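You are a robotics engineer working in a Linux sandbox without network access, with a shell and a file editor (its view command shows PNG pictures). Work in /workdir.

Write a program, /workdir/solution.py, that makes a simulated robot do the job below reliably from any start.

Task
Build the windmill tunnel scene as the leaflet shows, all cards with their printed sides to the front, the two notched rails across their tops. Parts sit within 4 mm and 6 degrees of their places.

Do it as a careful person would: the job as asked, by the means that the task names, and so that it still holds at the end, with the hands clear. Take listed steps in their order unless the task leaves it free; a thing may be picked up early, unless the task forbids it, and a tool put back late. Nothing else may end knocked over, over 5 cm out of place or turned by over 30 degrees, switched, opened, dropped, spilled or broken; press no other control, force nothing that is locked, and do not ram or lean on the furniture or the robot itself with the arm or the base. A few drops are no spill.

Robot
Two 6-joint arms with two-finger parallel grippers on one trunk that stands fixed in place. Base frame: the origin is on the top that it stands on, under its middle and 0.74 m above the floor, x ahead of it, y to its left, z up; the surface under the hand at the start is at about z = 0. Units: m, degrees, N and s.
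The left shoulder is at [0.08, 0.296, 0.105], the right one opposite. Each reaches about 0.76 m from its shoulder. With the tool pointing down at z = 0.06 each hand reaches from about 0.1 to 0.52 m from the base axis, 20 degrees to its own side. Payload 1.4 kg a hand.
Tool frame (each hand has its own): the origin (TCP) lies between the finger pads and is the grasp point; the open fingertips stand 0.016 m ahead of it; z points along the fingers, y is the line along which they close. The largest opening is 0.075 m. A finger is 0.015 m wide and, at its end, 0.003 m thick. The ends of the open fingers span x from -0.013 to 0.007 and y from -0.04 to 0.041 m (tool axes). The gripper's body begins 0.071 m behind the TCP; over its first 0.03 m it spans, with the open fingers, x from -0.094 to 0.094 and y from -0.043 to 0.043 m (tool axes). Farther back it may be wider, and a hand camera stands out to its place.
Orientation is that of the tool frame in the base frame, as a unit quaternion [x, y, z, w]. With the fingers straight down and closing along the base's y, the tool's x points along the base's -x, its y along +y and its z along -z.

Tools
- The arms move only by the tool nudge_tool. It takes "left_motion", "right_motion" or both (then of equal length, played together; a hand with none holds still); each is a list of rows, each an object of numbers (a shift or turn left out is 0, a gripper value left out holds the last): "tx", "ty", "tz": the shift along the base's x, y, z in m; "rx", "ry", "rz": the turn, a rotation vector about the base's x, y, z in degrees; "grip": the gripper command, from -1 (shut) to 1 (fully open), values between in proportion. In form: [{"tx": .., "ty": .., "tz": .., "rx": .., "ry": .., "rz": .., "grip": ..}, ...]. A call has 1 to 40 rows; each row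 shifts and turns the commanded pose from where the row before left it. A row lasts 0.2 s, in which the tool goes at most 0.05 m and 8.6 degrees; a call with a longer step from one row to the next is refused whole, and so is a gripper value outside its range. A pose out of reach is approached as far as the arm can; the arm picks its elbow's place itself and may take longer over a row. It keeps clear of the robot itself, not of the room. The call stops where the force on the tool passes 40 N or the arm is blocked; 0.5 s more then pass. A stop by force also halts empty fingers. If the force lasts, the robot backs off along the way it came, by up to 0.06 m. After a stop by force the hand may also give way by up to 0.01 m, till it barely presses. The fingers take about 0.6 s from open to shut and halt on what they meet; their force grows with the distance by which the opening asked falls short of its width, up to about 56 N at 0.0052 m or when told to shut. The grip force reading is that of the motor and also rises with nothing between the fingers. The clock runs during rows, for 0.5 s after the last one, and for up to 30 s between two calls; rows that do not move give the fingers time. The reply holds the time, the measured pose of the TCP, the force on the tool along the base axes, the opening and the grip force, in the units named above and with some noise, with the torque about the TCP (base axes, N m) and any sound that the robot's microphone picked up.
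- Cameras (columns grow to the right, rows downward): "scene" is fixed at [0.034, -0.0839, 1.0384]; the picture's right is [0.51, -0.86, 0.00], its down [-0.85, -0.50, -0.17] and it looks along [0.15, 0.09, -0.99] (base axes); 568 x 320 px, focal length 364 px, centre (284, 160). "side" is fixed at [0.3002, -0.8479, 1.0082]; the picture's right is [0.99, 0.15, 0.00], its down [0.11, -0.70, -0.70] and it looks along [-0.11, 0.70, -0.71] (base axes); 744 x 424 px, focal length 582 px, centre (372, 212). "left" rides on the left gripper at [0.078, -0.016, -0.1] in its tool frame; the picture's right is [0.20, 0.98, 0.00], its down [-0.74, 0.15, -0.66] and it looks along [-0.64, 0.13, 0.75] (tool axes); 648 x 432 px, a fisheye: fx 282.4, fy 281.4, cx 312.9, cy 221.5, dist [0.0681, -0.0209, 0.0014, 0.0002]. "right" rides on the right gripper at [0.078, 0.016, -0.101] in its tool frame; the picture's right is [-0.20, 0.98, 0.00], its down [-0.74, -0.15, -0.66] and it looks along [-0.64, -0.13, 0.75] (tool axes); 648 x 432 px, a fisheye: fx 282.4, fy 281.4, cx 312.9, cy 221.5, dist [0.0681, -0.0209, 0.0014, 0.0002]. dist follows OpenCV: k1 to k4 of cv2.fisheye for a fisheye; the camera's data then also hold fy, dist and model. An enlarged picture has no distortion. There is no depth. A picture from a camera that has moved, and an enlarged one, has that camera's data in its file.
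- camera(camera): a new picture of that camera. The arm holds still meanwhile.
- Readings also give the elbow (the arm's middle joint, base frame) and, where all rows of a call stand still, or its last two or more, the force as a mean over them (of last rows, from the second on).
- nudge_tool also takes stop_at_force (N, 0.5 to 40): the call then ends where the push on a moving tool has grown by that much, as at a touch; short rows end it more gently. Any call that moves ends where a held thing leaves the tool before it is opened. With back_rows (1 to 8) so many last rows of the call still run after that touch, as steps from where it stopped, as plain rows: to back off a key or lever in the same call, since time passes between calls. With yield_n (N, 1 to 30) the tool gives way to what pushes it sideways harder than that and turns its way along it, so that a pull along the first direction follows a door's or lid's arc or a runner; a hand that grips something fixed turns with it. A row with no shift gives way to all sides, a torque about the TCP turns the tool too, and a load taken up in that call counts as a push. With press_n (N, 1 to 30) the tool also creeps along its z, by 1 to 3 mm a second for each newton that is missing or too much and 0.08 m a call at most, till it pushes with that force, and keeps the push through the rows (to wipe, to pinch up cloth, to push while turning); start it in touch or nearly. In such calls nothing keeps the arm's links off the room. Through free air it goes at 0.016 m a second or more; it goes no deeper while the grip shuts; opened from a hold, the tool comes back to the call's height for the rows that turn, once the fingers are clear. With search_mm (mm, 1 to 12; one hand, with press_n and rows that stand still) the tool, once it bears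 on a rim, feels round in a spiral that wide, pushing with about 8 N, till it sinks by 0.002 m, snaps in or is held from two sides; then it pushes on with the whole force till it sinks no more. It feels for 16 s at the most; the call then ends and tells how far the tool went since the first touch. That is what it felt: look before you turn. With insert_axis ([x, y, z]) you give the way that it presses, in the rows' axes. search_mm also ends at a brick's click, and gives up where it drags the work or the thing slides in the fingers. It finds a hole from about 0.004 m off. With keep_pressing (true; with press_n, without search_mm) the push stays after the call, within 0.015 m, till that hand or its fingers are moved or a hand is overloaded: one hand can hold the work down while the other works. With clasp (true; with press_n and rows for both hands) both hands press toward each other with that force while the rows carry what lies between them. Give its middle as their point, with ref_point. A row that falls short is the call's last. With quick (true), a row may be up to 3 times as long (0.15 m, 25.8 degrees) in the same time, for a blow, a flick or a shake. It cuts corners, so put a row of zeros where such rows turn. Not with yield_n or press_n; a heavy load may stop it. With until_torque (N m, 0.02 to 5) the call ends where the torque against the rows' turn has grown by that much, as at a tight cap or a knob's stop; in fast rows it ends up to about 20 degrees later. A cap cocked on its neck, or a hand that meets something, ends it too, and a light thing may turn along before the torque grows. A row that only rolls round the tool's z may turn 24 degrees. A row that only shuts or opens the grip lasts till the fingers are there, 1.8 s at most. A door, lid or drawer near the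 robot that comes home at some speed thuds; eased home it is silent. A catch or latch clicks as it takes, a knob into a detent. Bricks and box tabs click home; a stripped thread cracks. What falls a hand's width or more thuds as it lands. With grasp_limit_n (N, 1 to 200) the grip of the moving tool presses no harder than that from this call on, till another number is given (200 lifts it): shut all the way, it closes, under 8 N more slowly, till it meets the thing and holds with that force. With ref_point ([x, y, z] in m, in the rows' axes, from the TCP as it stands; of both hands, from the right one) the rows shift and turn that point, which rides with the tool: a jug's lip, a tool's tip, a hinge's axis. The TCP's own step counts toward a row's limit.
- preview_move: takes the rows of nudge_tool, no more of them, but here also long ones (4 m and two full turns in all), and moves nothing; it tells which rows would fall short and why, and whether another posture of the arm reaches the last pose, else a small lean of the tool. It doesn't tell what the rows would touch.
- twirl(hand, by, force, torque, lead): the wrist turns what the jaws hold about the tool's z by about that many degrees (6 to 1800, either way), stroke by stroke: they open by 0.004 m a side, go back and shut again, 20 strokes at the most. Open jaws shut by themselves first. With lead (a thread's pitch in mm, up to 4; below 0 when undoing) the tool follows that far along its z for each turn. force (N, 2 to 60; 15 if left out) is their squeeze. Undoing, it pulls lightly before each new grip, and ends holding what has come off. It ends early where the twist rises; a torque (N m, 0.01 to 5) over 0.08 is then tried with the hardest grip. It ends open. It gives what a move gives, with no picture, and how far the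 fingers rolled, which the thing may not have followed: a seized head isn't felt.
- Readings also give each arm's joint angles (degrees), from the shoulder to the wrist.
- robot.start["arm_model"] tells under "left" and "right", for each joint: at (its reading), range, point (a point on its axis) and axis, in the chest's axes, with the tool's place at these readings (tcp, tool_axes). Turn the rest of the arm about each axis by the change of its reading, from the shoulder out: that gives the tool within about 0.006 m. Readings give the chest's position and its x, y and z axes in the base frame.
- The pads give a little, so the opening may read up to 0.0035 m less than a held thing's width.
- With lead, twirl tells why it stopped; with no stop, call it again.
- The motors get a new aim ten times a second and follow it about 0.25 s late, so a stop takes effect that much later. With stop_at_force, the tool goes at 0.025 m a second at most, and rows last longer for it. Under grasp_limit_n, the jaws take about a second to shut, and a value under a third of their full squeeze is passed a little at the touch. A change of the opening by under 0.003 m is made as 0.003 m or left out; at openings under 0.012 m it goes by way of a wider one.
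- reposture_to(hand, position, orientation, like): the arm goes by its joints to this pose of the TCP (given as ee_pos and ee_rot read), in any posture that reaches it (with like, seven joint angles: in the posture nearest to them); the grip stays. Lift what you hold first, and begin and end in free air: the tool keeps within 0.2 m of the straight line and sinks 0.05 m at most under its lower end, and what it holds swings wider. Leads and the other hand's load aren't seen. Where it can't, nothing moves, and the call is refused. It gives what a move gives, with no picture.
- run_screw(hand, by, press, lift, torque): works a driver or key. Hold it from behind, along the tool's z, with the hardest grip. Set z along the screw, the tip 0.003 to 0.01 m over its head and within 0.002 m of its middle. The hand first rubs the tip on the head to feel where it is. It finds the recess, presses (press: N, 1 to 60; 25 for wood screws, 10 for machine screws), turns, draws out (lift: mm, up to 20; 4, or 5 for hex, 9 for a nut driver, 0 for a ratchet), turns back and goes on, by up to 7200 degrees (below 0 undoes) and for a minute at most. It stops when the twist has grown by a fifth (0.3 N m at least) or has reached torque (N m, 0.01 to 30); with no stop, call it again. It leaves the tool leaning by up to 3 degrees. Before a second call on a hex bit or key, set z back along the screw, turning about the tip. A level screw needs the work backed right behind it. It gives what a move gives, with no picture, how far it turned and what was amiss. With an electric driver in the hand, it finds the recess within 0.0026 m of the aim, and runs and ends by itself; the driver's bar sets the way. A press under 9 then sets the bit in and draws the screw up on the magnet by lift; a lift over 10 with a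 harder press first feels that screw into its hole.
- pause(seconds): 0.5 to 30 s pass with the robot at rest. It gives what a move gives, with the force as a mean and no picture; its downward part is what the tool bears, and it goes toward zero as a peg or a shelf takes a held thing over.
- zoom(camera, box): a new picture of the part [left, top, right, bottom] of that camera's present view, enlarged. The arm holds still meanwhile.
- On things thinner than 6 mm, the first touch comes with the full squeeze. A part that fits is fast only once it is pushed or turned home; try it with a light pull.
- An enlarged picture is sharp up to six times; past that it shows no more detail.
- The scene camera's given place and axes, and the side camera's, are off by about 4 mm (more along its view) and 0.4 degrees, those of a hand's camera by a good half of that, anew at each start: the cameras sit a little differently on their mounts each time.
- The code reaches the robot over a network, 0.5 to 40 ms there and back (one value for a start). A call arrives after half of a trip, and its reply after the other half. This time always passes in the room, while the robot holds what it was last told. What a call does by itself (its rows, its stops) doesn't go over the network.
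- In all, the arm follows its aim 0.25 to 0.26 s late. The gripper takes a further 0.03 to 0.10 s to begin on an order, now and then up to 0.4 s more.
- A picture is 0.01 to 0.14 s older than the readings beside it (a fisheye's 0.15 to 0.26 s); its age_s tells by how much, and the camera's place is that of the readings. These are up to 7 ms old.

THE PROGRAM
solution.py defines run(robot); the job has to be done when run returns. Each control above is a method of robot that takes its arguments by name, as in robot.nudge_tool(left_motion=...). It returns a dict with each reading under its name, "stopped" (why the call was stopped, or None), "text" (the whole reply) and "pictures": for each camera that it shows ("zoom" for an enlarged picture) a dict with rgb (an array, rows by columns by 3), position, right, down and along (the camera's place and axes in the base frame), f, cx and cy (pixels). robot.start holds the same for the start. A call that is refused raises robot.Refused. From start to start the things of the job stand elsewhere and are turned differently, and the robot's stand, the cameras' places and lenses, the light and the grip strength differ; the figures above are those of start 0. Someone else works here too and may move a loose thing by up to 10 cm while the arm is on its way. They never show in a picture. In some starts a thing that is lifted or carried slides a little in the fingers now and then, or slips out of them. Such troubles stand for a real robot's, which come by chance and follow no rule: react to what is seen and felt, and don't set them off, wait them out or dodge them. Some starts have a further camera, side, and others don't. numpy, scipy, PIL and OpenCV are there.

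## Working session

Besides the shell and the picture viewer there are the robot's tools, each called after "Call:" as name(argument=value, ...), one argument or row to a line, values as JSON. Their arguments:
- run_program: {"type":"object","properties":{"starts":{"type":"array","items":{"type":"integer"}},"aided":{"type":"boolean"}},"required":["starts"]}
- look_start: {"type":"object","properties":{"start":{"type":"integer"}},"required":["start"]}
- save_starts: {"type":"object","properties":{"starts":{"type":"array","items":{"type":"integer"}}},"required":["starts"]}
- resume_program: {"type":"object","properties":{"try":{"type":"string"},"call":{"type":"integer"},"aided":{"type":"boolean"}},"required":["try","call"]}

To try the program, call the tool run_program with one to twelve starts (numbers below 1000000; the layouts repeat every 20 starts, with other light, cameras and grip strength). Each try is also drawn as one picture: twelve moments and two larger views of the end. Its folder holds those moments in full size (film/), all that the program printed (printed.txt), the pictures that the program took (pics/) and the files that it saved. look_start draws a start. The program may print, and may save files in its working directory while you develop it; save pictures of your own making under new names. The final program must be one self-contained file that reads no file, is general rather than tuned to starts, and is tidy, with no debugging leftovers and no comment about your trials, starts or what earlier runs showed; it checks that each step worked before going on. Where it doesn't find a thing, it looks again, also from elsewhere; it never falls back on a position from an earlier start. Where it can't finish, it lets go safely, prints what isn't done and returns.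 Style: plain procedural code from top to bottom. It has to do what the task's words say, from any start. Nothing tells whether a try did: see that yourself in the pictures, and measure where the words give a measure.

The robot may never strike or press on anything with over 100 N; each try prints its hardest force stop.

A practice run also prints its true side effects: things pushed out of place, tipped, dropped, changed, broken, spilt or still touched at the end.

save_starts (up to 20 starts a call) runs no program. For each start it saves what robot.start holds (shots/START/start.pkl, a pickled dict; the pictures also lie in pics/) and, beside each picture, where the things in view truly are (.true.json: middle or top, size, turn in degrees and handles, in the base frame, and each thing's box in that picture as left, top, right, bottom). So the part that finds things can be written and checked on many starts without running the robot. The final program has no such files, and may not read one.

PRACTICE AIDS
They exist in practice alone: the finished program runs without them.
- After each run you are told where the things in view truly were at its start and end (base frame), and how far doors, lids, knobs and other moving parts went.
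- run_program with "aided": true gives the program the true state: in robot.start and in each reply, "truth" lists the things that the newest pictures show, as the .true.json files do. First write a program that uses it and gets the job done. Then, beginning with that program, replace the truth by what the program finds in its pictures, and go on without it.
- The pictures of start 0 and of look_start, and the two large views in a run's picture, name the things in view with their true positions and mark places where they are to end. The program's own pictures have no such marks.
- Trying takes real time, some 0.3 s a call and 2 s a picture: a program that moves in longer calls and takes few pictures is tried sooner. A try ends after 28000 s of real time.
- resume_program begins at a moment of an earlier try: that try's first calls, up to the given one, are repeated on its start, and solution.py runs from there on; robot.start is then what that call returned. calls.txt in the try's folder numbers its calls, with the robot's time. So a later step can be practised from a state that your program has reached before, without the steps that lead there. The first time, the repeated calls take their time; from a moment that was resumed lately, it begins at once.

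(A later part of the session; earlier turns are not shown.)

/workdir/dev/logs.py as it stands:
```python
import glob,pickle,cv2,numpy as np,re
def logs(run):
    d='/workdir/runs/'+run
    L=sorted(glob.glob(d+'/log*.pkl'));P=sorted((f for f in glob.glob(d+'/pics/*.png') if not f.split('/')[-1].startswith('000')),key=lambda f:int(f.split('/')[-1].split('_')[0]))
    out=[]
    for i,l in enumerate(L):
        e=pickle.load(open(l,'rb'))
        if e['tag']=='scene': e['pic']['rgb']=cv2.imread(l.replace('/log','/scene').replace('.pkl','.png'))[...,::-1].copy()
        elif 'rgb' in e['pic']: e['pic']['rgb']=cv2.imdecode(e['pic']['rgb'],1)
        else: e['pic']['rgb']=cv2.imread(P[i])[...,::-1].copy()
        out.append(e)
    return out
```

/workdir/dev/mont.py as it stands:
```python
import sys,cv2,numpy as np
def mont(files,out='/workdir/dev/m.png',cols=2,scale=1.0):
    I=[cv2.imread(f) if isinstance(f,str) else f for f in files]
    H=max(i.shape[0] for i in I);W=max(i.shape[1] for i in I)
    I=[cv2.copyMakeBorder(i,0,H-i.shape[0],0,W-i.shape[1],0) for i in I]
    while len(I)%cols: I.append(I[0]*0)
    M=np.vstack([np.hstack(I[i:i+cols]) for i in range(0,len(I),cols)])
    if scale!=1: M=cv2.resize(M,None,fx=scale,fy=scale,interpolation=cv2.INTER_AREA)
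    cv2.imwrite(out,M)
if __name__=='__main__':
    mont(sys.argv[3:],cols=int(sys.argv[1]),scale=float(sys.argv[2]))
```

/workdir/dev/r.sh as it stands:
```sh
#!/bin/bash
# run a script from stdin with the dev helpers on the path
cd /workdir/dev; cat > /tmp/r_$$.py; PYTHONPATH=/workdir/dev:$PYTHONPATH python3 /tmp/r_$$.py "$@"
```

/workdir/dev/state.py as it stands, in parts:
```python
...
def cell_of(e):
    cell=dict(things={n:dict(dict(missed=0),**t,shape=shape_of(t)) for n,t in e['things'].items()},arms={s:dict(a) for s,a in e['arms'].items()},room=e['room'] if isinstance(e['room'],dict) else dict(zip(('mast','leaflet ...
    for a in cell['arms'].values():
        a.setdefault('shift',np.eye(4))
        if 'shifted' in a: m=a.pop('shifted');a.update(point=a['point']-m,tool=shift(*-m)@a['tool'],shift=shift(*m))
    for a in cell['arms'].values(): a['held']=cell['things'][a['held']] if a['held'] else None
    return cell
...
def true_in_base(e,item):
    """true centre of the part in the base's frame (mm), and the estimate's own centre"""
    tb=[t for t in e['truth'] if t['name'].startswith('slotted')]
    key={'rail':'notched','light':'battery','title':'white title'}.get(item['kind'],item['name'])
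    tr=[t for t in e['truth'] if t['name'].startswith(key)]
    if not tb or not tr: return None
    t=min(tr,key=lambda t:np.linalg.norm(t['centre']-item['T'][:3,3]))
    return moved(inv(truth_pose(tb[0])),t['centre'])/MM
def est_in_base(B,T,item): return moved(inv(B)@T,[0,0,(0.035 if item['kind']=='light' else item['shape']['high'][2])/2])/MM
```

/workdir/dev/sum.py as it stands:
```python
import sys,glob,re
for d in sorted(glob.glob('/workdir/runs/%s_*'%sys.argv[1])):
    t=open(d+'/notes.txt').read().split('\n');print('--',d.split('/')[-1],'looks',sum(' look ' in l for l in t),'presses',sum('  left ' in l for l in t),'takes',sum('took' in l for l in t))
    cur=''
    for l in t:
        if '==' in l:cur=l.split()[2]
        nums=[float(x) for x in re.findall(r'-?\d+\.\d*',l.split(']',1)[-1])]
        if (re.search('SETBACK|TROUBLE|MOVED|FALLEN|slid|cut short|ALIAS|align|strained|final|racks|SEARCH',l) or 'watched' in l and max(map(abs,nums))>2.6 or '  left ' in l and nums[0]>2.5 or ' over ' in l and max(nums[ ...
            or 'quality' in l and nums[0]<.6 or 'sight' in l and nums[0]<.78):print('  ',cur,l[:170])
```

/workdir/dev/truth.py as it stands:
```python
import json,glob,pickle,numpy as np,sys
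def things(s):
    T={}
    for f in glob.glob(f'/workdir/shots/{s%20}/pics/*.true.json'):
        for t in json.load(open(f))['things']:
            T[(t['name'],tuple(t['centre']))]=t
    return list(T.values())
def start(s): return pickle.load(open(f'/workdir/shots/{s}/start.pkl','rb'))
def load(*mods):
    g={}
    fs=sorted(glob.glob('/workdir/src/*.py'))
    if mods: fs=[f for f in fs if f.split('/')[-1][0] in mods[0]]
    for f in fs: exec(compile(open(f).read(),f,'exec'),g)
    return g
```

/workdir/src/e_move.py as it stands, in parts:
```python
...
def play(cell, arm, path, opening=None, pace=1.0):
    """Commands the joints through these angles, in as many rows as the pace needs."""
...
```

```bash
cd /workdir && ls runs/021_start43 | grep -v "^log\|^fit" ; ls runs/021_start43/film; head -c 600 runs/021_start43/calls.txt; python3 dev/sum.py 021; sed -n '/== title/,$p' runs/021_start43/notes.txt | cut -c1-170
```

```text
calls.txt
film
film.png
notes.txt
pics
play.txt
printed.txt
scene001.png
scene015.png
scene096.png
solution.py
trace.txt
00_0s.png
01_34s.png
02_81s.png
03_107s.png
04_156s.png
05_197s.png
06_287s.png
07_354s.png
08_497s.png
09_627s.png
10_820s.png
11_833s.png
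1 4.4 s nudge_tool
2 8.7 s nudge_tool
3 8.7 s zoom
4 8.7 s zoom
5 8.7 s zoom
6 8.7 s zoom
7 8.8 s zoom
8 8.8 s zoom
9 13.7 s camera
10 18.2 s nudge_tool
11 18.2 s zoom
12 22.2 s nudge_tool
13 22.2 s zoom
14 25.1 s nudge_tool
15 25.1 s zoom
16 33.7 s nudge_tool
17 33.7 s zoom
18 38.2 s nudge_tool
19 38.2 s zoom
20 42.9 s nudge_tool
21 42.9 s zoom
22 47.9 s nudge_tool
23 53.7 s nudge_tool
24 53.7 s zoom
25 58.1 s nudge_tool
26 58.1 s zoom
27 62.2 s nudge_tool
28 62.2 s zoom
29 68.6 s nudge_tool
30 68.6 s zoom
31 71.7 s nudge_tool
32 71.7 s zoom
33 74.6 s nudge_tool
34 74.6 s zoom
35 81.3 s nudge-- 021_start40 looks 20 presses 10 takes 10
    [18]   racks [['59 0.84', '48 0.79'], ['65 0.86', '63 0.87']]
   rail [68] strained
   title [77]   quality 0.55 base
   title [78]   over [[0.2, -0.2, 12.7], [0.3, -0.2, 12.9]] [  0.1 -10.3  -0.1]
   title [82] final ['0.82/13', '0.78/24', '0.84/24', '0.79/24', '0.82/28', '0.73/24', '0.85/24', '0.90/9', '0.83/37', '0.83/37']
-- 021_start41 looks 22 presses 11 takes 10
    [18]   racks [['66 0.86', '67 0.89'], ['67 0.89', '53 0.83']]
   green [39]   left 15.5
   title [83] final ['0.75/13', '0.70/20', '0.81/20', '0.87/20', '0.88/20', '0.76/20', '0.84/24', '0.87/7', '0.77/31', '0.83/31']
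-- 021_start42 looks 23 presses 11 takes 10
    [8]   sight 0.19
    [9]   sight 0.45
    [9] SETBACK the base isn't where it was
    [27]   racks [['68 0.86', '58 0.81'], ['56 0.78', '54 0.81']]
   light [30]   left 2.8
   red [41]   watched [[0.8, 3.9, -2.1], [0.7, 3.9, 0.5]]
   green [49]   left 11.6
   rail [83]   watched [[-0.1, 0.0, -2.8], [-0.1, 0.2, -1.7]]
   title [93] final ['0.79/13', '0.80/25', '0.84/13', '0.83/22', '0.66/13', '0.80/25', '0.85/16', '0.91/11', '0.86/35', '0.78/33']
-- 021_start43 looks 32 presses 12 takes 10
    [18]   racks [['71 0.88', '69 0.87'], ['66 0.85', '57 0.82']]
   title [73] strained
   title [73] strained
   title [73] strained
   title [75]   watched [[-0.2, 11.2, 11.8], [-0.4, 11.2, 12.0]]
   title [78]   left 5.0
   title [79]   over [[1.0, -3.3, 16.4], [1.4, -3.3, 16.2]] [ -0.2 -10.   -0.3]
   title [81]   watched [[0.6, -11.1, -2.6], [1.2, -11.1, -3.7]]
   title [81] strained
   title [82] strained
   title [83] strained
   title [84] strained
   title [85] strained
   title [85]   left 9.5
   title [86]   over [[1.5, -2.9, 21.0], [2.2, -2.9, 20.3]] [ -0.7 -10.7  -0.5]
   title [89] strained
   title [90] strained
   title [91] strained
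   title [94]   set title match 0.43 [-0.1 -0.  -0. ] [-0.  -3.4  0.1]
   title [95]   over [[0.0, -0.2, 2.9], [-0.6, -0.2, 2.0]] [-0.7 -3.5  0.6]
   title [97] final ['0.60/13', '0.85/24', '0.81/29', '0.87/24', '0.78/29', '0.89/24', '0.76/33', '0.89/10', '0.88/37', '0.81/35']
-- 021_start45 looks 22 presses 10 takes 10
    [18]   racks [['67 0.90', '58 0.85'], ['58 0.85', '53 0.83']]
   light [21]   left 4.9
   light [23]   over [[1.1, 0.6, 2.6], [1.1, 0.6, 2.6]] [0.1 0.  0. ]
   green [40]   left 5.2
   rail [65]   watched [[-1.3, 0.6, 6.9], [-1.3, 0.9, 9.0]]
   title [76] cut short: None ['left hand out of reach, approached as far as the arm can: row 19 (row 19: the arm would meet the other arm; short by 0.005 m and 1.0 degrees)']
   title [76] align False [57.3 -3.6 16.9 -2.5 18.2 31. ]
   title [80]   over [[-0.5, 1.1, 9.5], [-0.6, 1.1, 10.8]] [ 1.1 -9.8 -0.1]
   title [84] final ['0.80/17', '0.85/22', '0.81/23', '0.87/24', '0.87/22', '0.85/20', '0.89/31', '0.86/6', '0.88/25', '0.77/32']
-- 021_start53 looks 28 presses 14 takes 10
    [18]   racks [['67 0.85', '57 0.86'], ['57 0.86', '50 0.79']]
   red [33]   left 12.3
   red [36]   left 13.6
   red [39]   left 14.1
   green [48]   left 13.7
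   title [90]   over [[0.7, 0.9, 10.6], [0.8, 0.9, 11.0]] [  0.3 -10.   -0.1]
   title [94] final ['0.86/13', '0.83/24', '0.78/23', '0.88/24', '0.87/24', '0.79/23', '0.78/21', '0.91/10', '0.83/36', '0.87/34']
[72] == title left merit -2.4 0.0 base [-95.   0.] [ 0.  -0.3 -0.9] [ 0. -9. 27.]
[73]   quality 0.60 rack 2
[73]   found title 0.64 [ 9.2 -4.  -6.4]
[73] strained
[73] strained
[73] took title opening 1.4
[73] strained
[73]   watch seen 0.89 facing 0.36 [ 77.  -63.3 140.3  48.2  88.8  33.2]
[74]   quality 0.77 base
[75]   quality 0.74 base
[75]   quality 0.80 base
[75]   watched [[-0.2, 11.2, 11.8], [-0.4, 11.2, 12.0]]
[75]   look [[4.1, 13.9, 27.4], [4.0, 13.8, 28.6]]
[76]   quality 0.80 base
[76]   look [[1.0, 3.0, 2.4], [0.6, 3.0, 3.1]]
[77]   quality 0.78 base
[77]   look [[-0.5, -1.9, -0.3], [-0.3, -1.9, -1.0]]
[78]   quality 0.78 base
[78]   look [[0.5, 1.1, -1.6], [0.0, 1.1, -1.1]]
[78]   left 5.0
[79]   quality 0.78 base
[79]   over [[1.0, -3.3, 16.4], [1.4, -3.3, 16.2]] [ -0.2 -10.   -0.3]
[80]   quality 0.63 base
[81]   quality 0.74 base
[81]   quality 0.78 base
[81]   watched [[0.6, -11.1, -2.6], [1.2, -11.1, -3.7]]
[81]   look [[-2.9, -11.6, 8.8], [-2.4, -11.6, 7.2]]
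[81] strained
[82]   quality 0.67 base
[82]   look [[-1.7, -0.9, 2.7], [-1.4, -0.9, 2.5]]
[82] strained
[83]   quality 0.63 base
[83]   look [[0.3, -2.3, 2.1], [0.4, -2.3, 1.4]]
[83] strained
[84]   quality 0.65 base
[84]   look [[0.3, -2.7, 2.4], [0.5, -2.7, 1.8]]
[84] strained
[85]   quality 0.64 base
[85]   look [[1.4, -2.9, 2.1], [1.4, -2.9, 1.4]]
[85] strained
[85]   left 9.5
[86]   quality 0.80 base
[86]   over [[1.5, -2.9, 21.0], [2.2, -2.9, 20.3]] [ -0.7 -10.7  -0.5]
[87]   quality 0.65 base
[88]   quality 0.79 base
[88]   watched [[-0.1, -0.2, -1.5], [0.4, -0.2, -1.7]]
[88]   look [[2.1, -0.7, 4.2], [2.1, -0.7, 4.3]]
[89]   quality 0.63 base
[89]   look [[0.6, -2.9, 1.8], [0.5, -2.9, 1.2]]
[89] strained
[90]   quality 0.63 base
[90]   look [[0.5, -3.0, 1.8], [0.5, -3.0, 1.1]]
[90] strained
[91]   quality 0.81 base
[91]   look [[4.3, -5.3, -7.0], [4.1, -5.3, -7.7]]
[91] strained
[92]   quality 0.80 base
[92]   look [[-5.0, 8.4, -4.8], [-5.0, 8.4, -2.1]]
[92]   left 1.6
[93]   quality 0.76 base
[94]   quality 0.74 base
[94]   set title match 0.43 [-0.1 -0.  -0. ] [-0.  -3.4  0.1]
[95]   quality 0.74 base
[95]   quality 0.75 base
[95]   over [[0.0, -0.2, 2.9], [-0.6, -0.2, 2.0]] [-0.7 -3.5  0.6]
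[96]   locate base ['0.82', '0.81', '0.81', '0.81']
[96]   locate rack 2 ['0.80', '0.63', '0.63', '0.42']
[96]   locate rack 1 ['0.63', '0.63', '0.63', '0.46']
[96]   leaflet 0.5260000000000002 0.48087644343344116
[97] final ['0.60/13', '0.85/24', '0.81/29', '0.87/24', '0.78/29', '0.89/24', '0.76/33', '0.89/10', '0.88/37', '0.81/35']
```

```bash
cd /workdir && R=runs/021_start43; python3 dev/mont.py 4 0.72 $R/fit073.jpg $R/fit074.jpg $R/fit075.jpg $R/fit078.jpg $R/fit079.jpg $R/fit083.jpg $R/fit086.jpg $R/fit095.jpg; grep "^\[7[3-9]\]\|^\[8[0-3]\]" $R/trace.txt | cut -c1-250; awk '$1>=73 && $1<=73' $R/play.txt | cut -c1-200
```

```text
[73] steer 4 | -3.3,-8.5,-26.9 -0.3,-7.7,-17.1 -4.1,-3.3,-15.6 -0.6,-2.0,-5.5 0.2,-0.2,0.5
[73] steer 3 | -4.4,-0.2,-11.7 -1.9,-0.3,-5.6 -3.0,-1.2,-6.3 -1.6,2.6,-1.2 -1.9,1.9,-0.7 -1.7,1.8,-0.6 -1.6,1.3,-0.4 -1.8,0.9,-0.7 -1.4,1.1,-0.8 -1.7,0.8,-0.9
[73] steer 1 | -2.4,1.8,-1.2 -2.4,1.1,-0.1 -1.8,1.6,-0.8 -2.2,1.1,-0.6 -1.0,1.5,-0.4
[73] steer 6 | 7.0,2.1,18.7 7.4,1.4,17.9 6.5,1.0,13.6 4.7,1.6,8.5 3.9,0.4,9.4
[75] steer 9 | 3.2,4.3,-31.1 3.2,3.4,-27.5 2.7,2.8,-24.0 2.0,2.8,-20.8 1.7,2.3,-16.3 1.1,1.7,-13.5 1.3,1.2,-10.2 0.4,0.6,-7.3 1.5,1.2,-4.0 -0.8,0.4,-0.5
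[76] steer 2 | 1.8,0.8,-3.7 1.8,-0.7,-1.9 -0.4,-0.0,0.6
[77] steer 1 | -1.6,-0.4,1.3 1.3,0.1,0.7 1.3,-0.6,0.7 0.9,-0.1,0.5
[78] press 0.011916583651160955 | -2.2,2.2,-8.8 -4.7,1.6,-7.5 -3.8,1.5,-6.4 -3.6,1.5,-6.2 -3.8,1.5,-5.9 -3.9,1.7,-5.7 -4.2,2.1,-5.6 -5.0,1.8,-5.9
[79] steer 2 | 0.1,-0.9,7.4 -0.3,0.3,4.0 -0.3,0.3,0.3
[81] steer 4 | -13.6,-2.5,-3.7 -12.4,0.0,-4.5 -7.3,-1.9,-2.7 -2.6,-1.8,-0.9 -1.8,-1.2,-0.3 -1.7,-1.0,-0.3 -1.6,-0.9,-0.3 -1.5,-0.6,-0.2
[82] steer 1 | -1.8,-1.5,-2.1 -1.4,0.1,-1.5 -1.5,0.3,-1.5 -1.7,0.3,-1.3 -1.7,0.4,-0.9
[83] steer 1 | -2.8,0.4,-0.8 -2.6,0.4,-0.9 -2.6,0.4,-0.8 -2.6,0.6,-0.8
73.000 1.000 1.000 0.400 0.000 0.000 55.712 50.841 45.237 70.280 75.952 -46.872 55.588 49.838 46.001 70.775 76.305 -47.004 -4.700 5.300 -2.100
73.000 1.000 1.000 0.400 0.000 0.000 55.587 51.405 44.970 69.472 75.796 -47.073 55.577 50.379 45.188 69.999 76.307 -46.901 -0.700 0.800 0.400
73.000 1.000 1.000 0.400 0.000 0.000 55.361 52.495 45.251 69.054 75.323 -47.682 55.408 51.710 45.115 69.613 75.998 -47.398 2.700 -3.400 2.100
73.000 1.000 1.000 0.400 0.000 0.000 55.176 53.371 44.662 68.691 74.848 -48.098 55.277 52.556 44.912 69.178 75.609 -48.005 -6.300 7.300 -2.500
73.000 1.000 1.000 0.400 0.000 0.000 55.158 52.392 46.417 67.534 74.819 -47.973 55.124 52.362 46.789 67.611 75.191 -47.997 -1.900 0.400 0.100
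73.000 1.000 1.000 0.400 0.000 0.000 55.402 52.117 47.171 66.823 75.531 -47.786 55.397 52.381 46.479 67.886 75.601 -47.902 2.500 -2.400 0.000
73.000 1.000 1.000 0.400 0.000 0.000 55.092 51.761 49.441 64.752 75.342 -47.698 55.126 52.303 47.918 65.920 75.591 -47.796 1.800 -3.800 1.600
73.000 1.000 1.000 0.400 0.000 0.000 55.292 51.483 50.272 64.645 75.218 -47.733 55.195 51.921 48.724 65.316 75.502 -47.798 0.600 -0.200 1.200
73.000 1.000 1.000 0.400 0.000 0.000 55.333 51.953 50.298 65.303 75.258 -47.762 55.158 51.626 49.322 64.910 75.415 -47.901 0.500 0.500 1.400
73.000 1.000 1.000 0.400 0.000 0.000 55.418 52.856 49.325 66.207 75.460 -47.657 55.226 51.851 48.919 65.290 75.493 -47.900 -4.800 6.200 0.200
73.000 1.000 1.000 0.400 0.000 0.000 55.411 53.030 49.156 66.731 75.497 -47.570 55.268 52.398 47.806 66.209 75.510 -47.900 1.300 -2.700 2.400
73.000 1.000 1.000 0.400 0.000 0.000 55.319 51.777 50.499 66.176 75.510 -47.484 55.208 52.295 47.999 66.102 75.497 -47.799 1.200 -2.500 2.400
73.000 1.000 1.000 0.400 0.000 0.000 55.338 51.507 51.249 65.888 75.537 -47.512 55.263 51.527 49.418 65.005 75.513 -47.802 3.700 -5.700 3.200
73.000 1.000 1.000 0.400 0.000 0.000 55.265 52.885 50.180 66.857 75.546 -47.535 55.279 51.434 49.726 64.910 75.608 -47.700 0.400 -0.700 3.100
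73.000 1.000 1.000 1.000 0.000 0.000 55.178 52.250 49.476 64.423 74.847 -47.793 55.169 51.428 49.526 64.714 75.311 -47.800 -0.300 1.000 0.300
73.000 1.000 1.000 0.400 0.000 0.000 55.303 53.296 48.806 65.630 75.366 -47.789 55.288 52.189 48.291 65.696 75.404 -47.801 -1.500 2.400 2.700
73.000 1.000 1.000 0.400 0.000 0.000 55.220 52.291 49.771 65.696 75.489 -47.782 55.188 52.027 48.511 65.596 75.405 -47.801 2.400 -3.100 2.700
73.000 1.000 1.000 0.400 0.000 0.000 55.306 52.212 50.117 65.862 75.610 -47.775 55.260 51.761 49.026 65.192 75.414 -47.804 3.200 -5.000 3.200
73.000 1.000 1.000 0.400 0.000 0.000 55.268 53.131 49.676 66.431 75.722 -47.764 55.154 51.896 48.891 65.392 75.415 -47.904 -3.800 4.100 0.900
73.000 1.000 1.000 0.400 0.000 0.000 55.397 53.239 49.635 66.800 75.833 -47.566 55.253 51.937 48.751 65.539 75.516 -47.797 1.700 -1.600 3.200
73.000 1.000 1.000 1.000 0.000 0.000 55.262 52.758 48.701 65.248 75.052 -47.790 55.209 52.491 47.708 66.116 75.197 -47.897 -5.000 7.900 -0.600
73.000 1.000 3.000 1.000 0.000 0.000 55.262 52.758 48.701 65.248 75.052 -47.790 55.237 52.413 47.824 65.821 75.288 -47.795 0.800 -1.200 2.000
73.000 1.000 1.000 0.400 0.000 1.000 55.282 52.935 47.820 66.243 75.034 -47.733 55.191 52.442 47.606 66.179 75.204 -47.704 0.400 -1.800 0.300
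73.000 1.000 1.000 0.400 0.000 1.000 55.389 53.201 46.236 67.574 75.146 -47.772 55.213 52.612 46.302 67.495 75.296 -47.800 -4.600 6.600 -1.500
73.000 1.000 1.000 0.400 0.000 1.000 55.461 53.284 44.989 68.463 75.059 -47.596 55.144 53.335 43.715 69.495 75.286 -47.798 0.800 -1.400 1.600
73.000 1.000 1.000 0.400 0.000 1.000 55.607 51.888 45.716 68.115 74.980 -47.435 55.324 53.199 44.098 69.198 75.292 -47.699 0.900 -1.800 0.000
73.000 1.000 1.000 0.400 0.000 1.000 55.563 51.663 44.193 69.284 74.883 -47.384 55.308 52.840 43.807 69.881 75.198 -47.702 -2.200 3.200 -3.100
73.000 1.000 1.000 1.000 0.000 1.000 55.332 53.185 44.683 69.307 74.963 -47.698 55.321 52.941 44.223 69.302 75.194 -47.699 -5.800 7.800 -0.800
73.000 1.000 41.000 0.700 0.000 1.000 79.262 -25.136 133.495 50.816 96.090 -15.724 79.203 -24.864 132.809 51.660 96.695 -15.501 -1.300 -4.200 1.600
73.000 1.000 41.000 0.700 0.000 1.000 79.262 -25.136 133.495 50.816 96.090 -15.724 79.203 -24.864 132.809 51.660 96.695 -15.501 -1.800 -1.500 0.800
73.000 0.000 24.000 1.000 0.000 0.000 77.027 -63.322 140.325 48.191 88.807 33.232 77.701 -63.261 139.657 48.999 89.101 33.500 1.700 1.100 2.800
```

View /workdir/dev/m.png

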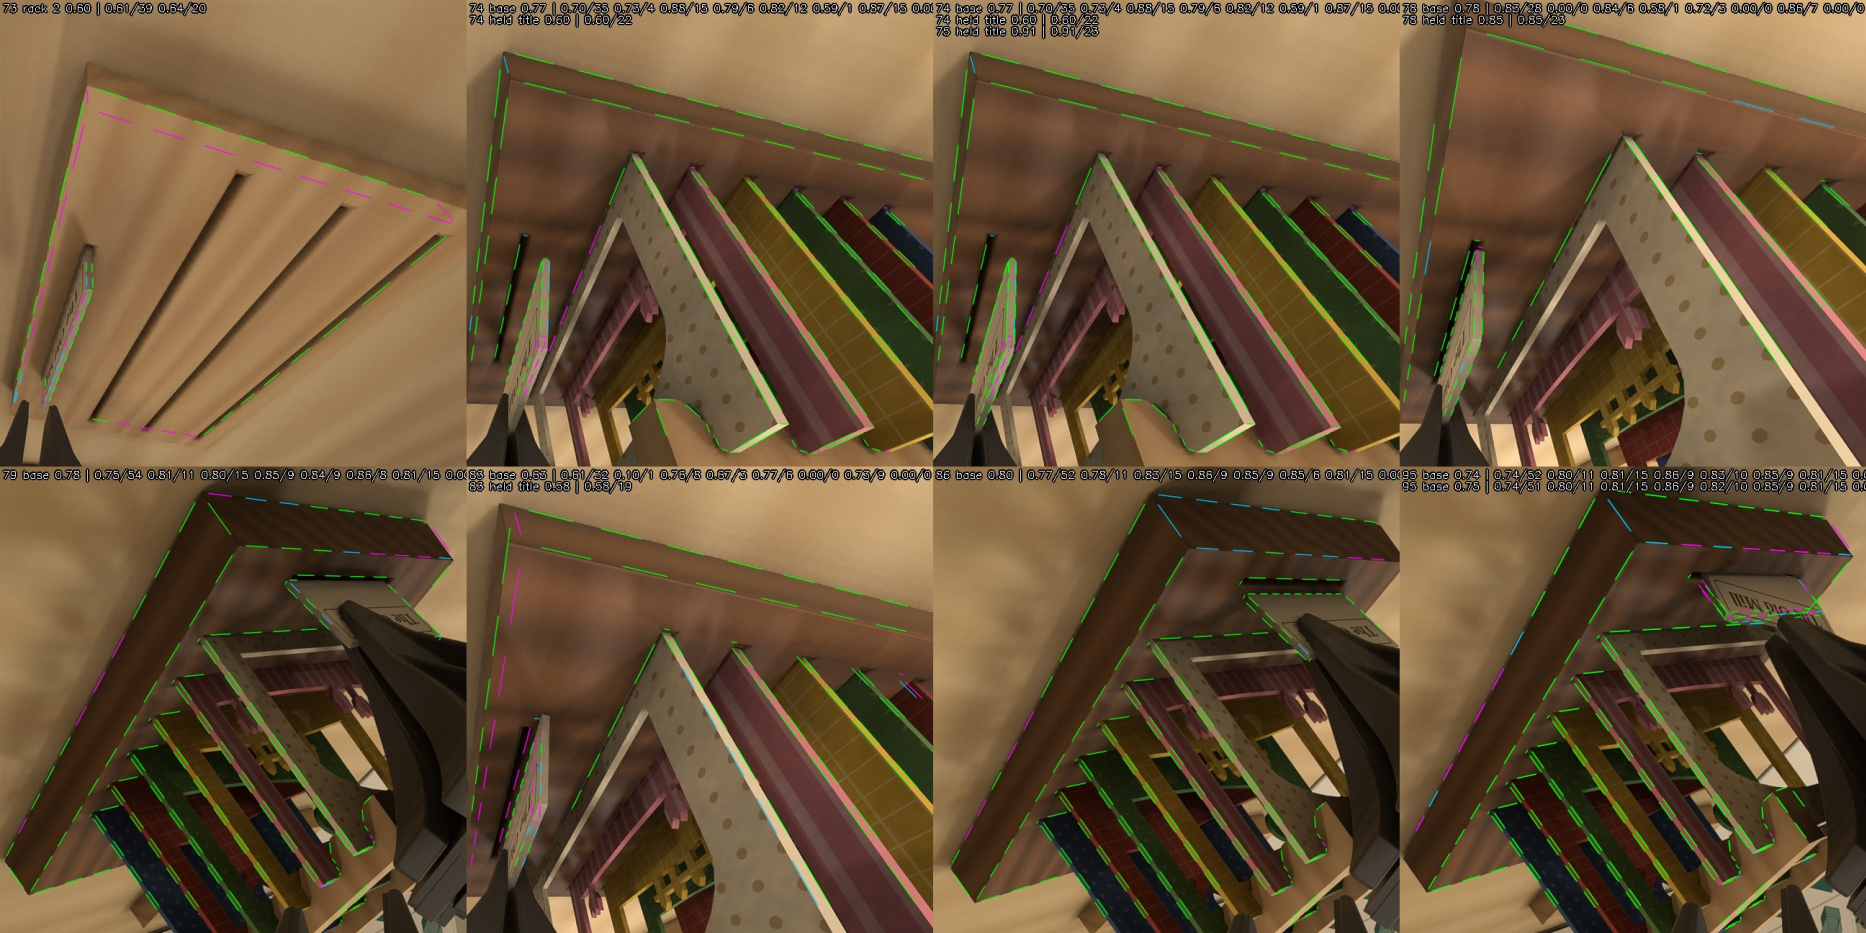

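```bash
cd /workdir && dev/r.sh <<'E'
from state import *
L=logs('021_start43')
for n in range(73,96):
    e=L[n-1];cell=cell_of(e);t=cell['things']['title'];B=cell['things']['base']['T']
    tr=[x for x in e['truth'] if 'title' in x['name']]
    print(n,e['side'],'true',true_in_base(e,t),'est',est_in_base(B,t['T'],t),tr and {k:tr[0][k] for k in tr[0] if k in('tilt','yaw','foot_top_z')})
print(tr)
E
dev/r.sh <<'E'
import numpy as np,glob
np.set_printoptions(precision=2,suppress=True,linewidth=200)
for d in sorted(glob.glob('/workdir/runs/021*')):
    A=np.loadtxt(d+'/play.txt')
    for side in (0,1):
        a=A[A[:,1]==side];c=a[:,6:12];r=a[:,12:18];dr=np.diff(r,axis=0);dc=np.diff(c,axis=0);lag=(c-r)[1:];ok=(a[1:,2]==1)&(a[1:,4]==0)
        out=[]
        for j in range(6):
            up=ok&(dr[:,j]>.15);dn=ok&(dr[:,j]<-.15)
            m=lambda x:np.median(x) if len(x) else np.nan
            mad=lambda x:1.48*np.median(abs(x-np.median(x))) if len(x) else np.nan
            out.append('%5.2f %5.2f (%.2f)'%((m(lag[up,j])-m(lag[dn,j]))/2,(m(lag[up,j])+m(lag[dn,j]))/2,(mad(lag[up,j])+mad(lag[dn,j]))/2))
        print(d[-2:],side,ok.sum(),' | '.join(out))
E
```

```text
73 left true [ 104.3 -226.8   23. ] est [ 100.  -229.7   18.1] {'yaw': -100.0, 'tilt': 0, 'foot_top_z': [0.005, 0.041]}
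74 left true [-98.4  13.2  74. ] est [-96.4   1.5  58.9] {'yaw': -87.0, 'tilt': 10, 'foot_top_z': [0.055, 0.092]}
75 right true [-98.4  13.2  74. ] est [-94.7   5.7  61.5] {'yaw': -87.0, 'tilt': 10, 'foot_top_z': [0.055, 0.092]}
76 left true [-97.1   0.1  46. ] est [-97.9  -0.6  46.5] {'yaw': -87.0, 'tilt': 10, 'foot_top_z': [0.028, 0.064]}
77 left true [-97.3  -2.9  43. ] est [-98.1  -0.6  45.3] {'yaw': -87.0, 'tilt': 10, 'foot_top_z': [0.024, 0.061]}
78 left true [-97.2  -0.9  43. ] est [-98.1   0.6  44.9] {'yaw': -87.0, 'tilt': 10, 'foot_top_z': [0.025, 0.061]}
79 right true [-97.3  -3.9  41. ] est [-97.8  -2.3  42.7] {'yaw': -87.0, 'tilt': 10, 'foot_top_z': [0.022, 0.06]}
80 left true [-97.3  -2.9  48. ] est [-97.8  -0.3  49.6] {'yaw': -87.0, 'tilt': 10, 'foot_top_z': [0.03, 0.066]}
81 right true [-97.3  -2.9  48. ] est [-102.9   -0.2   55.9] {'yaw': -87.0, 'tilt': 10, 'foot_top_z': [0.03, 0.066]}
82 left true [-94.8   7.   42. ] est [-100.2   -1.9   46.9] {'yaw': -87.0, 'tilt': 10, 'foot_top_z': [0.023, 0.06]}
83 left true [-93.8   5.9  42. ] est [-98.5  -1.7  47.7] {'yaw': -87.0, 'tilt': 10, 'foot_top_z': [0.023, 0.06]}
84 left true [-93.8   5.9  42. ] est [-97.4  -2.5  47.5] {'yaw': -87.0, 'tilt': 11, 'foot_top_z': [0.023, 0.06]}
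85 left true [-92.8   5.9  42. ] est [-97.2  -2.5  48. ] {'yaw': -87.0, 'tilt': 11, 'foot_top_z': [0.024, 0.06]}
86 right true [-92.8   5.9  42. ] est [-96.5  -2.9  47.5] {'yaw': -87.0, 'tilt': 11, 'foot_top_z': [0.024, 0.06]}
87 left true [-92.7   7.9  45. ] est [-98.2  -0.7  50.9] {'yaw': -87.0, 'tilt': 11, 'foot_top_z': [0.027, 0.063]}
88 right true [-93.7   7.9  45. ] est [-97.1   1.   51. ] {'yaw': -87.0, 'tilt': 11, 'foot_top_z': [0.027, 0.063]}
89 left true [-93.8   6.9  42. ] est [-98.    0.4  46.5] {'yaw': -87.0, 'tilt': 11, 'foot_top_z': [0.023, 0.06]}
90 left true [-93.8   6.9  41. ] est [-98.1  -1.5  47.1] {'yaw': -87.0, 'tilt': 11, 'foot_top_z': [0.023, 0.059]}
91 left true [-93.8   6.9  41. ] est [-96.6  -1.4  47.2] {'yaw': -87.0, 'tilt': 11, 'foot_top_z': [0.023, 0.059]}
92 left true [-102.1   20.4   43. ] est [-102.    10.    40.2] {'yaw': -86.0, 'tilt': 10, 'foot_top_z': [0.023, 0.063]}
93 right true [-97.6  11.1  41. ] est [-96.5  -0.4  40.1] {'yaw': -87.0, 'tilt': 11, 'foot_top_z': [0.022, 0.06]}
94 left true [-94.8   7.   34. ] est [-95.  -0.  26.] {'yaw': -87.0, 'tilt': 15, 'foot_top_z': [0.008, 0.061]}
95 right true [-94.8   7.   34. ] est [-96.2  -0.   26. ] {'yaw': -87.0, 'tilt': 15, 'foot_top_z': [0.008, 0.061]}
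[{'name': 'white title card', 'centre': [0.126, 0.115, 0.034], 'size': [0.07, 0.002, 0.036], 'yaw': -87.0, 'tilt': 15, 'foot_top_z': [0.008, 0.061]}]
40 0 62  0.03  0.09 (0.09) |  0.55  0.03 (0.23) |  0.32 -0.37 (0.26) |  0.17  0.14 (0.29) |  0.21 -0.14 (0.17) |  0.07 -0.06 (0.11)
40 1 325  0.14 -0.09 (0.20) |  0.43 -0.30 (0.37) |  0.42  0.10 (0.30) |  0.31 -0.05 (0.33) |  0.15 -0.18 (0.20) |  0.15 -0.23 (0.17)
41 0 126  0.14 -0.08 (0.12) |  0.73 -0.25 (0.33) |  0.38  0.41 (0.59) |  0.32 -0.33 (0.43) |  0.19 -0.10 (0.28) |  0.11 -0.14 (0.09)
41 1 274  0.09  0.16 (0.21) |  0.42 -0.32 (0.36) |  0.45  0.37 (0.42) |  0.29 -0.19 (0.33) |  0.12  0.08 (0.14) |  0.06  0.07 (0.28)
42 0 168  0.12 -0.00 (0.15) |  0.56  0.03 (0.37) |  0.39 -0.24 (0.36) |  0.27  0.20 (0.34) |  0.22 -0.14 (0.32) |  0.16 -0.07 (0.16)
42 1 219  0.07 -0.11 (0.18) |  0.46 -0.11 (0.26) |  0.43  0.13 (0.30) |  0.24 -0.15 (0.26) |  0.30  0.01 (0.16) |  0.19 -0.23 (0.16)
43 0 115  0.03 -0.05 (0.10) |  0.55 -0.15 (0.27) |  0.44  0.03 (0.38) |  0.26 -0.11 (0.31) |  0.22 -0.12 (0.10) |  0.15 -0.10 (0.19)
43 1 356  0.08  0.13 (0.22) |  0.46 -0.03 (0.37) |  0.44  0.14 (0.34) |  0.32 -0.19 (0.33) |  0.22 -0.10 (0.32) |  0.14  0.10 (0.22)
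45 0 153  0.08  0.03 (0.18) |  0.59  0.01 (0.40) |  0.37 -0.12 (0.34) |  0.33  0.14 (0.30) |  0.23 -0.10 (0.18) |  0.15 -0.11 (0.21)
45 1 222  0.04 -0.16 (0.18) |  0.51 -0.06 (0.32) |  0.42 -0.18 (0.34) |  0.32  0.10 (0.29) |  0.22 -0.07 (0.26) |  0.15 -0.24 (0.26)
53 0 231  0.13 -0.01 (0.16) |  0.64 -0.19 (0.52) |  0.26  0.36 (0.65) |  0.15 -0.41 (0.56) |  0.25 -0.04 (0.22) |  0.11 -0.01 (0.15)
53 1 221  0.08  0.10 (0.17) |  0.55  0.08 (0.29) |  0.42 -0.23 (0.32) |  0.24 -0.08 (0.33) |  0.11  0.02 (0.23) |  0.17  0.06 (0.27)
```

```bash
cd /workdir && R=runs/021_start53; sed -n '/== red/,/== green/p' $R/notes.txt | grep -v quality | cut -c1-170;  grep "^\[3[1-9]\]" $R/trace.txt | cut -c1-220; dev/r.sh <<'E'
from state import *
np.set_printoptions(precision=2,suppress=True,linewidth=200)
A=np.loadtxt('/workdir/runs/021_start53/play.txt');a=A[(A[:,1]==0)&(A[:,0]>=32)&(A[:,0]<=36)]
for p,r in zip(a,a[1:]): print(int(r[0]),int(r[2]),'dcmd',r[6:12]-p[6:12],'dread',r[12:18]-p[12:18],'lag',r[6:12]-r[12:18])
print(a[-1,12:18])
L=logs('021_start53')
for n in range(31,43):
    e=L[n-1];cell=cell_of(e);t=cell['things']['red'];B=cell['things']['base']['T']
    print(n,e['side'],'true',true_in_base(e,t),'est',est_in_base(B,t['T'],t))
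E
```

```text
[29] == red right merit -4.7 0.0 base [22.  0.] [ 0.   0.6 -0.8] [ 0.  0. 98.]
[30]   found red 0.80 [0.5 0.5 0.8]
[30] took red opening 1.8
[30]   watch seen 0.96 facing 0.86 [ 52.5 -43.9 125.9  44.  116.4  42.7]
[32]   watched [[-0.1, 1.2, -0.5], [-0.5, 1.2, -0.0]]
[32]   look [[-1.5, -2.5, 16.9], [-1.0, -2.5, 15.2]]
[33]   look [[-0.7, -0.1, -1.4], [-0.9, -0.1, -1.9]]
[33]   left 12.3
[35]   watched [[-0.2, 1.0, 0.9], [-0.3, 1.0, 1.4]]
[35]   look [[0.7, 0.2, 4.3], [0.8, 0.2, 4.7]]
[36]   look [[0.1, -0.2, 1.8], [-0.2, -0.2, 1.6]]
[36]   left 13.6
[38]   watched [[-0.0, 0.2, 0.2], [-0.1, 0.2, 0.1]]
[38]   look [[0.9, -1.4, 3.2], [0.8, -1.4, 3.6]]
[39]   look [[0.0, 0.6, 2.0], [-0.1, 0.6, 2.3]]
[39]   left 14.1
[41]   watched [[0.1, 0.1, 0.6], [0.1, 0.1, 0.7]]
[41]   look [[-0.5, -0.3, 2.8], [-0.2, -0.3, 2.1]]
[42]   look [[-0.0, 0.3, 1.8], [-0.5, 0.3, 1.9]]
[42]   left -0.7
[43]   set red match 0.74 [0.1 0.3 0. ] [-0.   0.1 -0. ]
[44]   over [[0.2, 0.2, 0.1], [0.2, 0.2, 0.1]] [ 0.  1. -0.]
[44] == green right merit -3.8 0.0 base [0. 0.] [ 0.   0.4 -0.9] [  0. -15.  98.]
[32] steer 5 | -7.2,1.2,-14.5 -4.1,-1.0,-8.5 -3.2,0.3,-7.8 -2.2,-0.1,-5.9 -1.5,0.4,-2.2 -0.2,-0.7,-0.7 1.1,-0.1,0.1
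[33] press 0.011234549322414522 | -11.6,0.2,-16.7 -9.0,-1.3,-12.2 -11.1,-1.1,-14.5 -10.9,-0.7,-12.5 -8.6,-1.3,-12.0 -9.1,-0.7,-11.7 -8.3,-0.7,-11.7 -10.2,-0.0,-11.6
[33] steer 3 | 4.8,1.1,9.6 3.1,0.0,6.5 1.7,-0.1,5.5 -0.2,-0.1,-0.3
[35] steer 2 | -2.7,-0.8,-3.6 -1.8,-0.3,-4.1 3.4,1.3,2.6 -6.0,-1.9,-5.6 3.2,1.4,4.1 2.4,0.5,1.2 -2.1,-0.5,-1.5 -0.1,-0.8,0.0 0.1,0.7,-1.1 -0.1,0.4,-0.7
[36] press 0.011271921977481112 | -13.4,-0.4,-19.5 -12.0,-0.8,-16.1 -10.9,-1.4,-15.1 -10.9,-1.8,-14.5 -10.6,-2.0,-13.6 -10.6,-0.6,-12.8 -9.6,-1.8,-12.9 -10.6,-0.3,-12.1 -9.0,-1.5,-12.7 -9.4,-0.6,-12.5
[36] steer 3 | 5.5,0.5,8.8 3.7,-0.3,7.8 4.2,0.4,5.1 3.2,0.9,3.4 1.7,0.6,1.5 -0.5,-0.7,-0.4
[38] steer 1 | -0.8,-0.8,-3.6 0.5,0.6,0.6 0.7,0.8,-1.3 -0.2,-0.6,-1.7 -1.3,-1.3,-1.8 -0.8,0.7,0.1 -0.4,-0.0,-0.7
[39] press 0.012706174933694409 | -15.7,-0.4,-18.5 -14.7,-1.3,-17.3 -13.0,0.6,-14.7 -11.6,-0.7,-15.0 -11.1,-1.1,-13.1 -11.1,-1.4,-12.8 -11.3,-1.1,-13.1 -12.0,-0.1,-12.0 -10.6,-1.4,-12.5 -11.8,-0.1,-11.3 -12.4,-0.4,-12.1
[39] steer 3 | 2.5,0.6,9.2 3.5,0.2,8.6 2.5,1.0,4.6 3.3,-0.4,5.1 0.9,0.4,-0.8
32 1 dcmd [ 0.13 -0.82  1.42 -0.73  0.    0.02] dread [ 0.05 -0.37  0.89 -0.44  0.02  0.09] lag [ 0.1  -1.15  1.12 -1.02  0.08 -0.12]
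32 1 dcmd [ 0.07 -1.02  2.35 -1.72 -0.12 -0.21] dread [ 0.06 -0.9   2.14 -1.55  0.08 -0.29] lag [ 0.11 -1.28  1.33 -1.19 -0.12 -0.05]
32 1 dcmd [-0.   -0.65  1.92 -1.55 -0.31  0.23] dread [ 0.02 -0.64  2.06 -1.73 -0.21  0.2 ] lag [ 0.08 -1.28  1.19 -1.01 -0.21 -0.01]
32 1 dcmd [-0.06 -0.48  1.49 -1.16 -0.01 -0.21] dread [-0.08 -0.05  0.55 -0.57  0.03 -0.  ] lag [ 0.11 -1.71  2.12 -1.6  -0.26 -0.22]
32 1 dcmd [ 0.06 -0.43  0.93 -0.6  -0.04 -0.13] dread [ 0.   -0.34  0.89 -0.49 -0.   -0.2 ] lag [ 0.17 -1.8   2.17 -1.71 -0.3  -0.16]
33 1 dcmd [-0.56  1.36 -0.61 -0.01 -0.51 -0.02] dread [-0.23 -0.01  1.27 -1.33 -0.32  0.  ] lag [-0.16 -0.44  0.29 -0.39 -0.49 -0.17]
33 1 dcmd [-0.29  1.22 -1.68  1.45 -0.65 -0.05] dread [-0.05  0.23 -1.07  0.81 -0.18  0.1 ] lag [-0.39  0.55 -0.33  0.24 -0.96 -0.33]
33 1 dcmd [-0.09  0.54 -0.5   0.49 -0.19 -0.13] dread [-0.19  0.18  0.17 -0.23 -0.6  -0.1 ] lag [-0.3   0.91 -0.99  0.95 -0.55 -0.35]
33 1 dcmd [ 0.03  0.62 -0.73  0.7   0.6  -0.04] dread [-0.09  0.85 -1.27  1.    0.1  -0.2 ] lag [-0.17  0.68 -0.45  0.65 -0.06 -0.19]
33 1 dcmd [ 0.06  0.02  0.87 -0.47 -0.03  0.29] dread [ 0.07 -0.44  0.8  -0.58  0.01  0.1 ] lag [-0.19  1.14 -0.38  0.76 -0.09 -0.01]
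33 1 dcmd [-0.05  0.45 -0.72  0.43 -0.02  0.05] dread [-0.08  0.11 -0.1   0.09 -0.01  0.2 ] lag [-0.16  1.47 -1.    1.1  -0.11 -0.16]
33 2 dcmd [ 0.33 -3.28  3.16 -2.81 -0.19  0.  ] dread [ 0.14 -0.73  1.19 -0.89 -0.11 -0.1 ] lag [ 0.03 -1.07  0.98 -0.82 -0.18 -0.06]
33 1 dcmd [ 0.11 -0.01 -1.24  0.92  0.52  0.  ] dread [-0.09 -0.06 -0.66  0.52 -0.    0.  ] lag [ 0.23 -1.02  0.4  -0.42  0.34 -0.06]
33 1 dcmd [ 0.31  0.29 -1.05  1.01  0.66  0.  ] dread [ 0.35  0.06 -0.55  0.37  0.61 -0.01] lag [ 0.19 -0.8  -0.1   0.22  0.38 -0.05]
33 1 dcmd [ 0.07  0.12 -1.42  1.43  0.37  0.01] dread [ 0.17  0.02 -1.5   1.49  0.58  0.  ] lag [ 0.09 -0.69 -0.02  0.16  0.17 -0.04]
35 1 dcmd [ 0.    0.25  0.74 -0.42 -0.03 -0.02] dread [-0.05 -0.01 -0.01  0.2   0.02 -0.  ] lag [ 0.14 -0.43  0.73 -0.46  0.12 -0.06]
35 1 dcmd [ 0.06  0.42  0.69 -0.71 -0.1  -0.03] dread [ 0.03 -0.07  1.96 -1.45 -0.01  0.01] lag [ 0.17  0.06 -0.53  0.28  0.03 -0.1 ]
35 1 dcmd [ 0.03  0.26 -1.67  0.89 -0.07 -0.04] dread [ 0.09  0.19 -2.84  1.66  0.   -0.01] lag [ 0.11  0.13  0.63 -0.49 -0.04 -0.14]
35 1 dcmd [-0.13  0.05  1.97 -1.09 -0.07 -0.03] dread [ 0.   -0.02  2.8  -1.79 -0.    0.  ] lag [-0.02  0.2  -0.2   0.21 -0.1  -0.17]
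35 1 dcmd [-0.11  0.07 -1.63  1.02 -0.06 -0.03] dread [-0.13 -0.01 -0.63  0.57  0.01 -0.01] lag [-0.    0.28 -1.2   0.66 -0.17 -0.2 ]
35 1 dcmd [ 0.11  0.08 -0.6   0.29 -0.06 -0.02] dread [ 0.1   0.12 -1.17  0.63 -0.1  -0.1 ] lag [ 0.01  0.23 -0.64  0.33 -0.13 -0.13]
35 1 dcmd [-0.06 -0.2   0.97 -0.5   0.12  0.13] dread [-0.1  -0.07  0.63 -0.48  0.    0.  ] lag [ 0.05  0.1  -0.3   0.31 -0.01 -0.  ]
35 1 dcmd [ 0.1   0.04 -0.18  0.24  0.09  0.09] dread [ 0.09  0.05 -0.35  0.57  0.1  -0.  ] lag [ 0.06  0.09 -0.13 -0.02 -0.02  0.09]
35 1 dcmd [-0.05 -0.1   0.42 -0.59 -0.09  0.08] dread [-0.05  0.03  0.01 -0.11 -0.12  0.  ] lag [ 0.06 -0.04  0.28 -0.5   0.01  0.18]
36 1 dcmd [-0.01 -0.97  1.12 -0.93 -0.02  0.11] dread [ 0.03 -0.33  1.46 -1.32  0.02  0.09] lag [ 0.02 -0.68 -0.07 -0.11 -0.03  0.19]
36 1 dcmd [-0.33  1.42 -0.85  0.52 -0.49 -0.01] dread [-0.17  0.12  0.13 -0.17 -0.21  0.01] lag [-0.14  0.63 -1.05  0.59 -0.31  0.18]
36 1 dcmd [-0.09  0.62 -0.62  0.53 -0.27 -0.04] dread [-0.06  1.22 -2.11  1.37 -0.11 -0.  ] lag [-0.17  0.03  0.44 -0.25 -0.47  0.14]
36 1 dcmd [-0.06 -1.4   1.87 -1.   -0.22 -0.04] dread [-0.09 -0.48  1.13 -0.87 -0.2   0.  ] lag [-0.14 -0.88  1.17 -0.38 -0.48  0.09]
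36 1 dcmd [-0.    0.37  0.31  0.03 -0.08 -0.06] dread [-0.02 -0.27  0.67 -0.39 -0.3   0.  ] lag [-0.13 -0.24  0.81  0.03 -0.27  0.03]
36 1 dcmd [-0.02  1.04 -0.79  0.54  0.37 -0.06] dread [-0.13  0.05  0.04 -0.08  0.01 -0.1 ] lag [-0.01  0.75 -0.02  0.65  0.09  0.07]
36 1 dcmd [ 0.2   0.48 -0.45  0.48  0.11  0.09] dread [ 0.2   0.35 -0.64  0.48 -0.    0.1 ] lag [-0.    0.89  0.17  0.65  0.2   0.06]
36 1 dcmd [-0.18  0.15  0.49 -0.    0.08 -0.07] dread [-0.22  0.03  0.02  0.01  0.01  0.  ] lag [ 0.04  1.01  0.63  0.64  0.28 -0.01]
36 2 dcmd [ 0.02 -1.05 -0.36 -1.14 -0.27  0.18] dread [ 0.12  0.1  -0.22  0.18  0.09  0.2 ] lag [-0.06 -0.13  0.5  -0.68 -0.09 -0.02]
36 1 dcmd [ 0.24 -0.33 -0.37  0.5   0.47 -0.12] dread [ 0.08  0.01 -0.38  0.12  0.11  0.  ] lag [ 0.09 -0.48  0.5  -0.3   0.28 -0.14]
36 1 dcmd [ 0.19 -0.58 -0.18  0.57  0.4  -0.19] dread [ 0.04 -0.09 -0.4   0.7   0.29 -0.1 ] lag [ 0.24 -0.96  0.72 -0.43  0.39 -0.24]
36 1 dcmd [ 0.24 -0.75 -0.1   0.23  0.36 -0.09] dread [ 0.21 -0.17 -0.21  0.37  0.3  -0.2 ] lag [ 0.27 -1.54  0.83 -0.57  0.45 -0.12]
36 1 dcmd [ 0.03 -0.58  0.29 -0.23  0.06  0.23] dread [ 0.   -0.22 -0.11  0.11 -0.    0.  ] lag [ 0.31 -1.9   1.23 -0.9   0.51  0.11]
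36 1 dcmd [ 0.03 -0.36  0.36 -0.24  0.06  0.14] dread [-0.01 -0.34  0.07 -0.21  0.   -0.  ] lag [ 0.36 -1.93  1.52 -0.94  0.57  0.25]
[ 45.62  40.36  48.47  64.69  65.69 -49.1 ]
31 right true [ 16.02  -0.68 101.  ] est [ 13.75  -1.56 102.15]
32 left true [ 16.02  -0.68 101.  ] est [ 16.3   -1.86 101.85]
33 right true [17.22  1.21 84.  ] est [18.18 -0.69 85.12]
34 right true [18.21  1.1  90.  ] est [17.91  0.12 90.25]
35 left true [18.11  0.11 92.  ] est [18.16 -0.48 90.08]
36 right true [17.12  0.21 87.  ] est [17.56 -0.3  86.47]
37 right true [18.11  0.11 89.  ] est [18.53  0.09 90.53]
38 left true [18.11  0.11 89.  ] est [18.46 -0.01 89.44]
39 right true [17.32  2.2  87.  ] est [17.88  1.41 86.69]
40 right true [16.91 -1.78 88.  ] est [17.59 -0.88 89.94]
41 left true [16.91 -1.78 88.  ] est [17.67 -1.55 88.23]
42 right true [16.91 -1.78 87.  ] est [17.48 -1.65 86.86]
```

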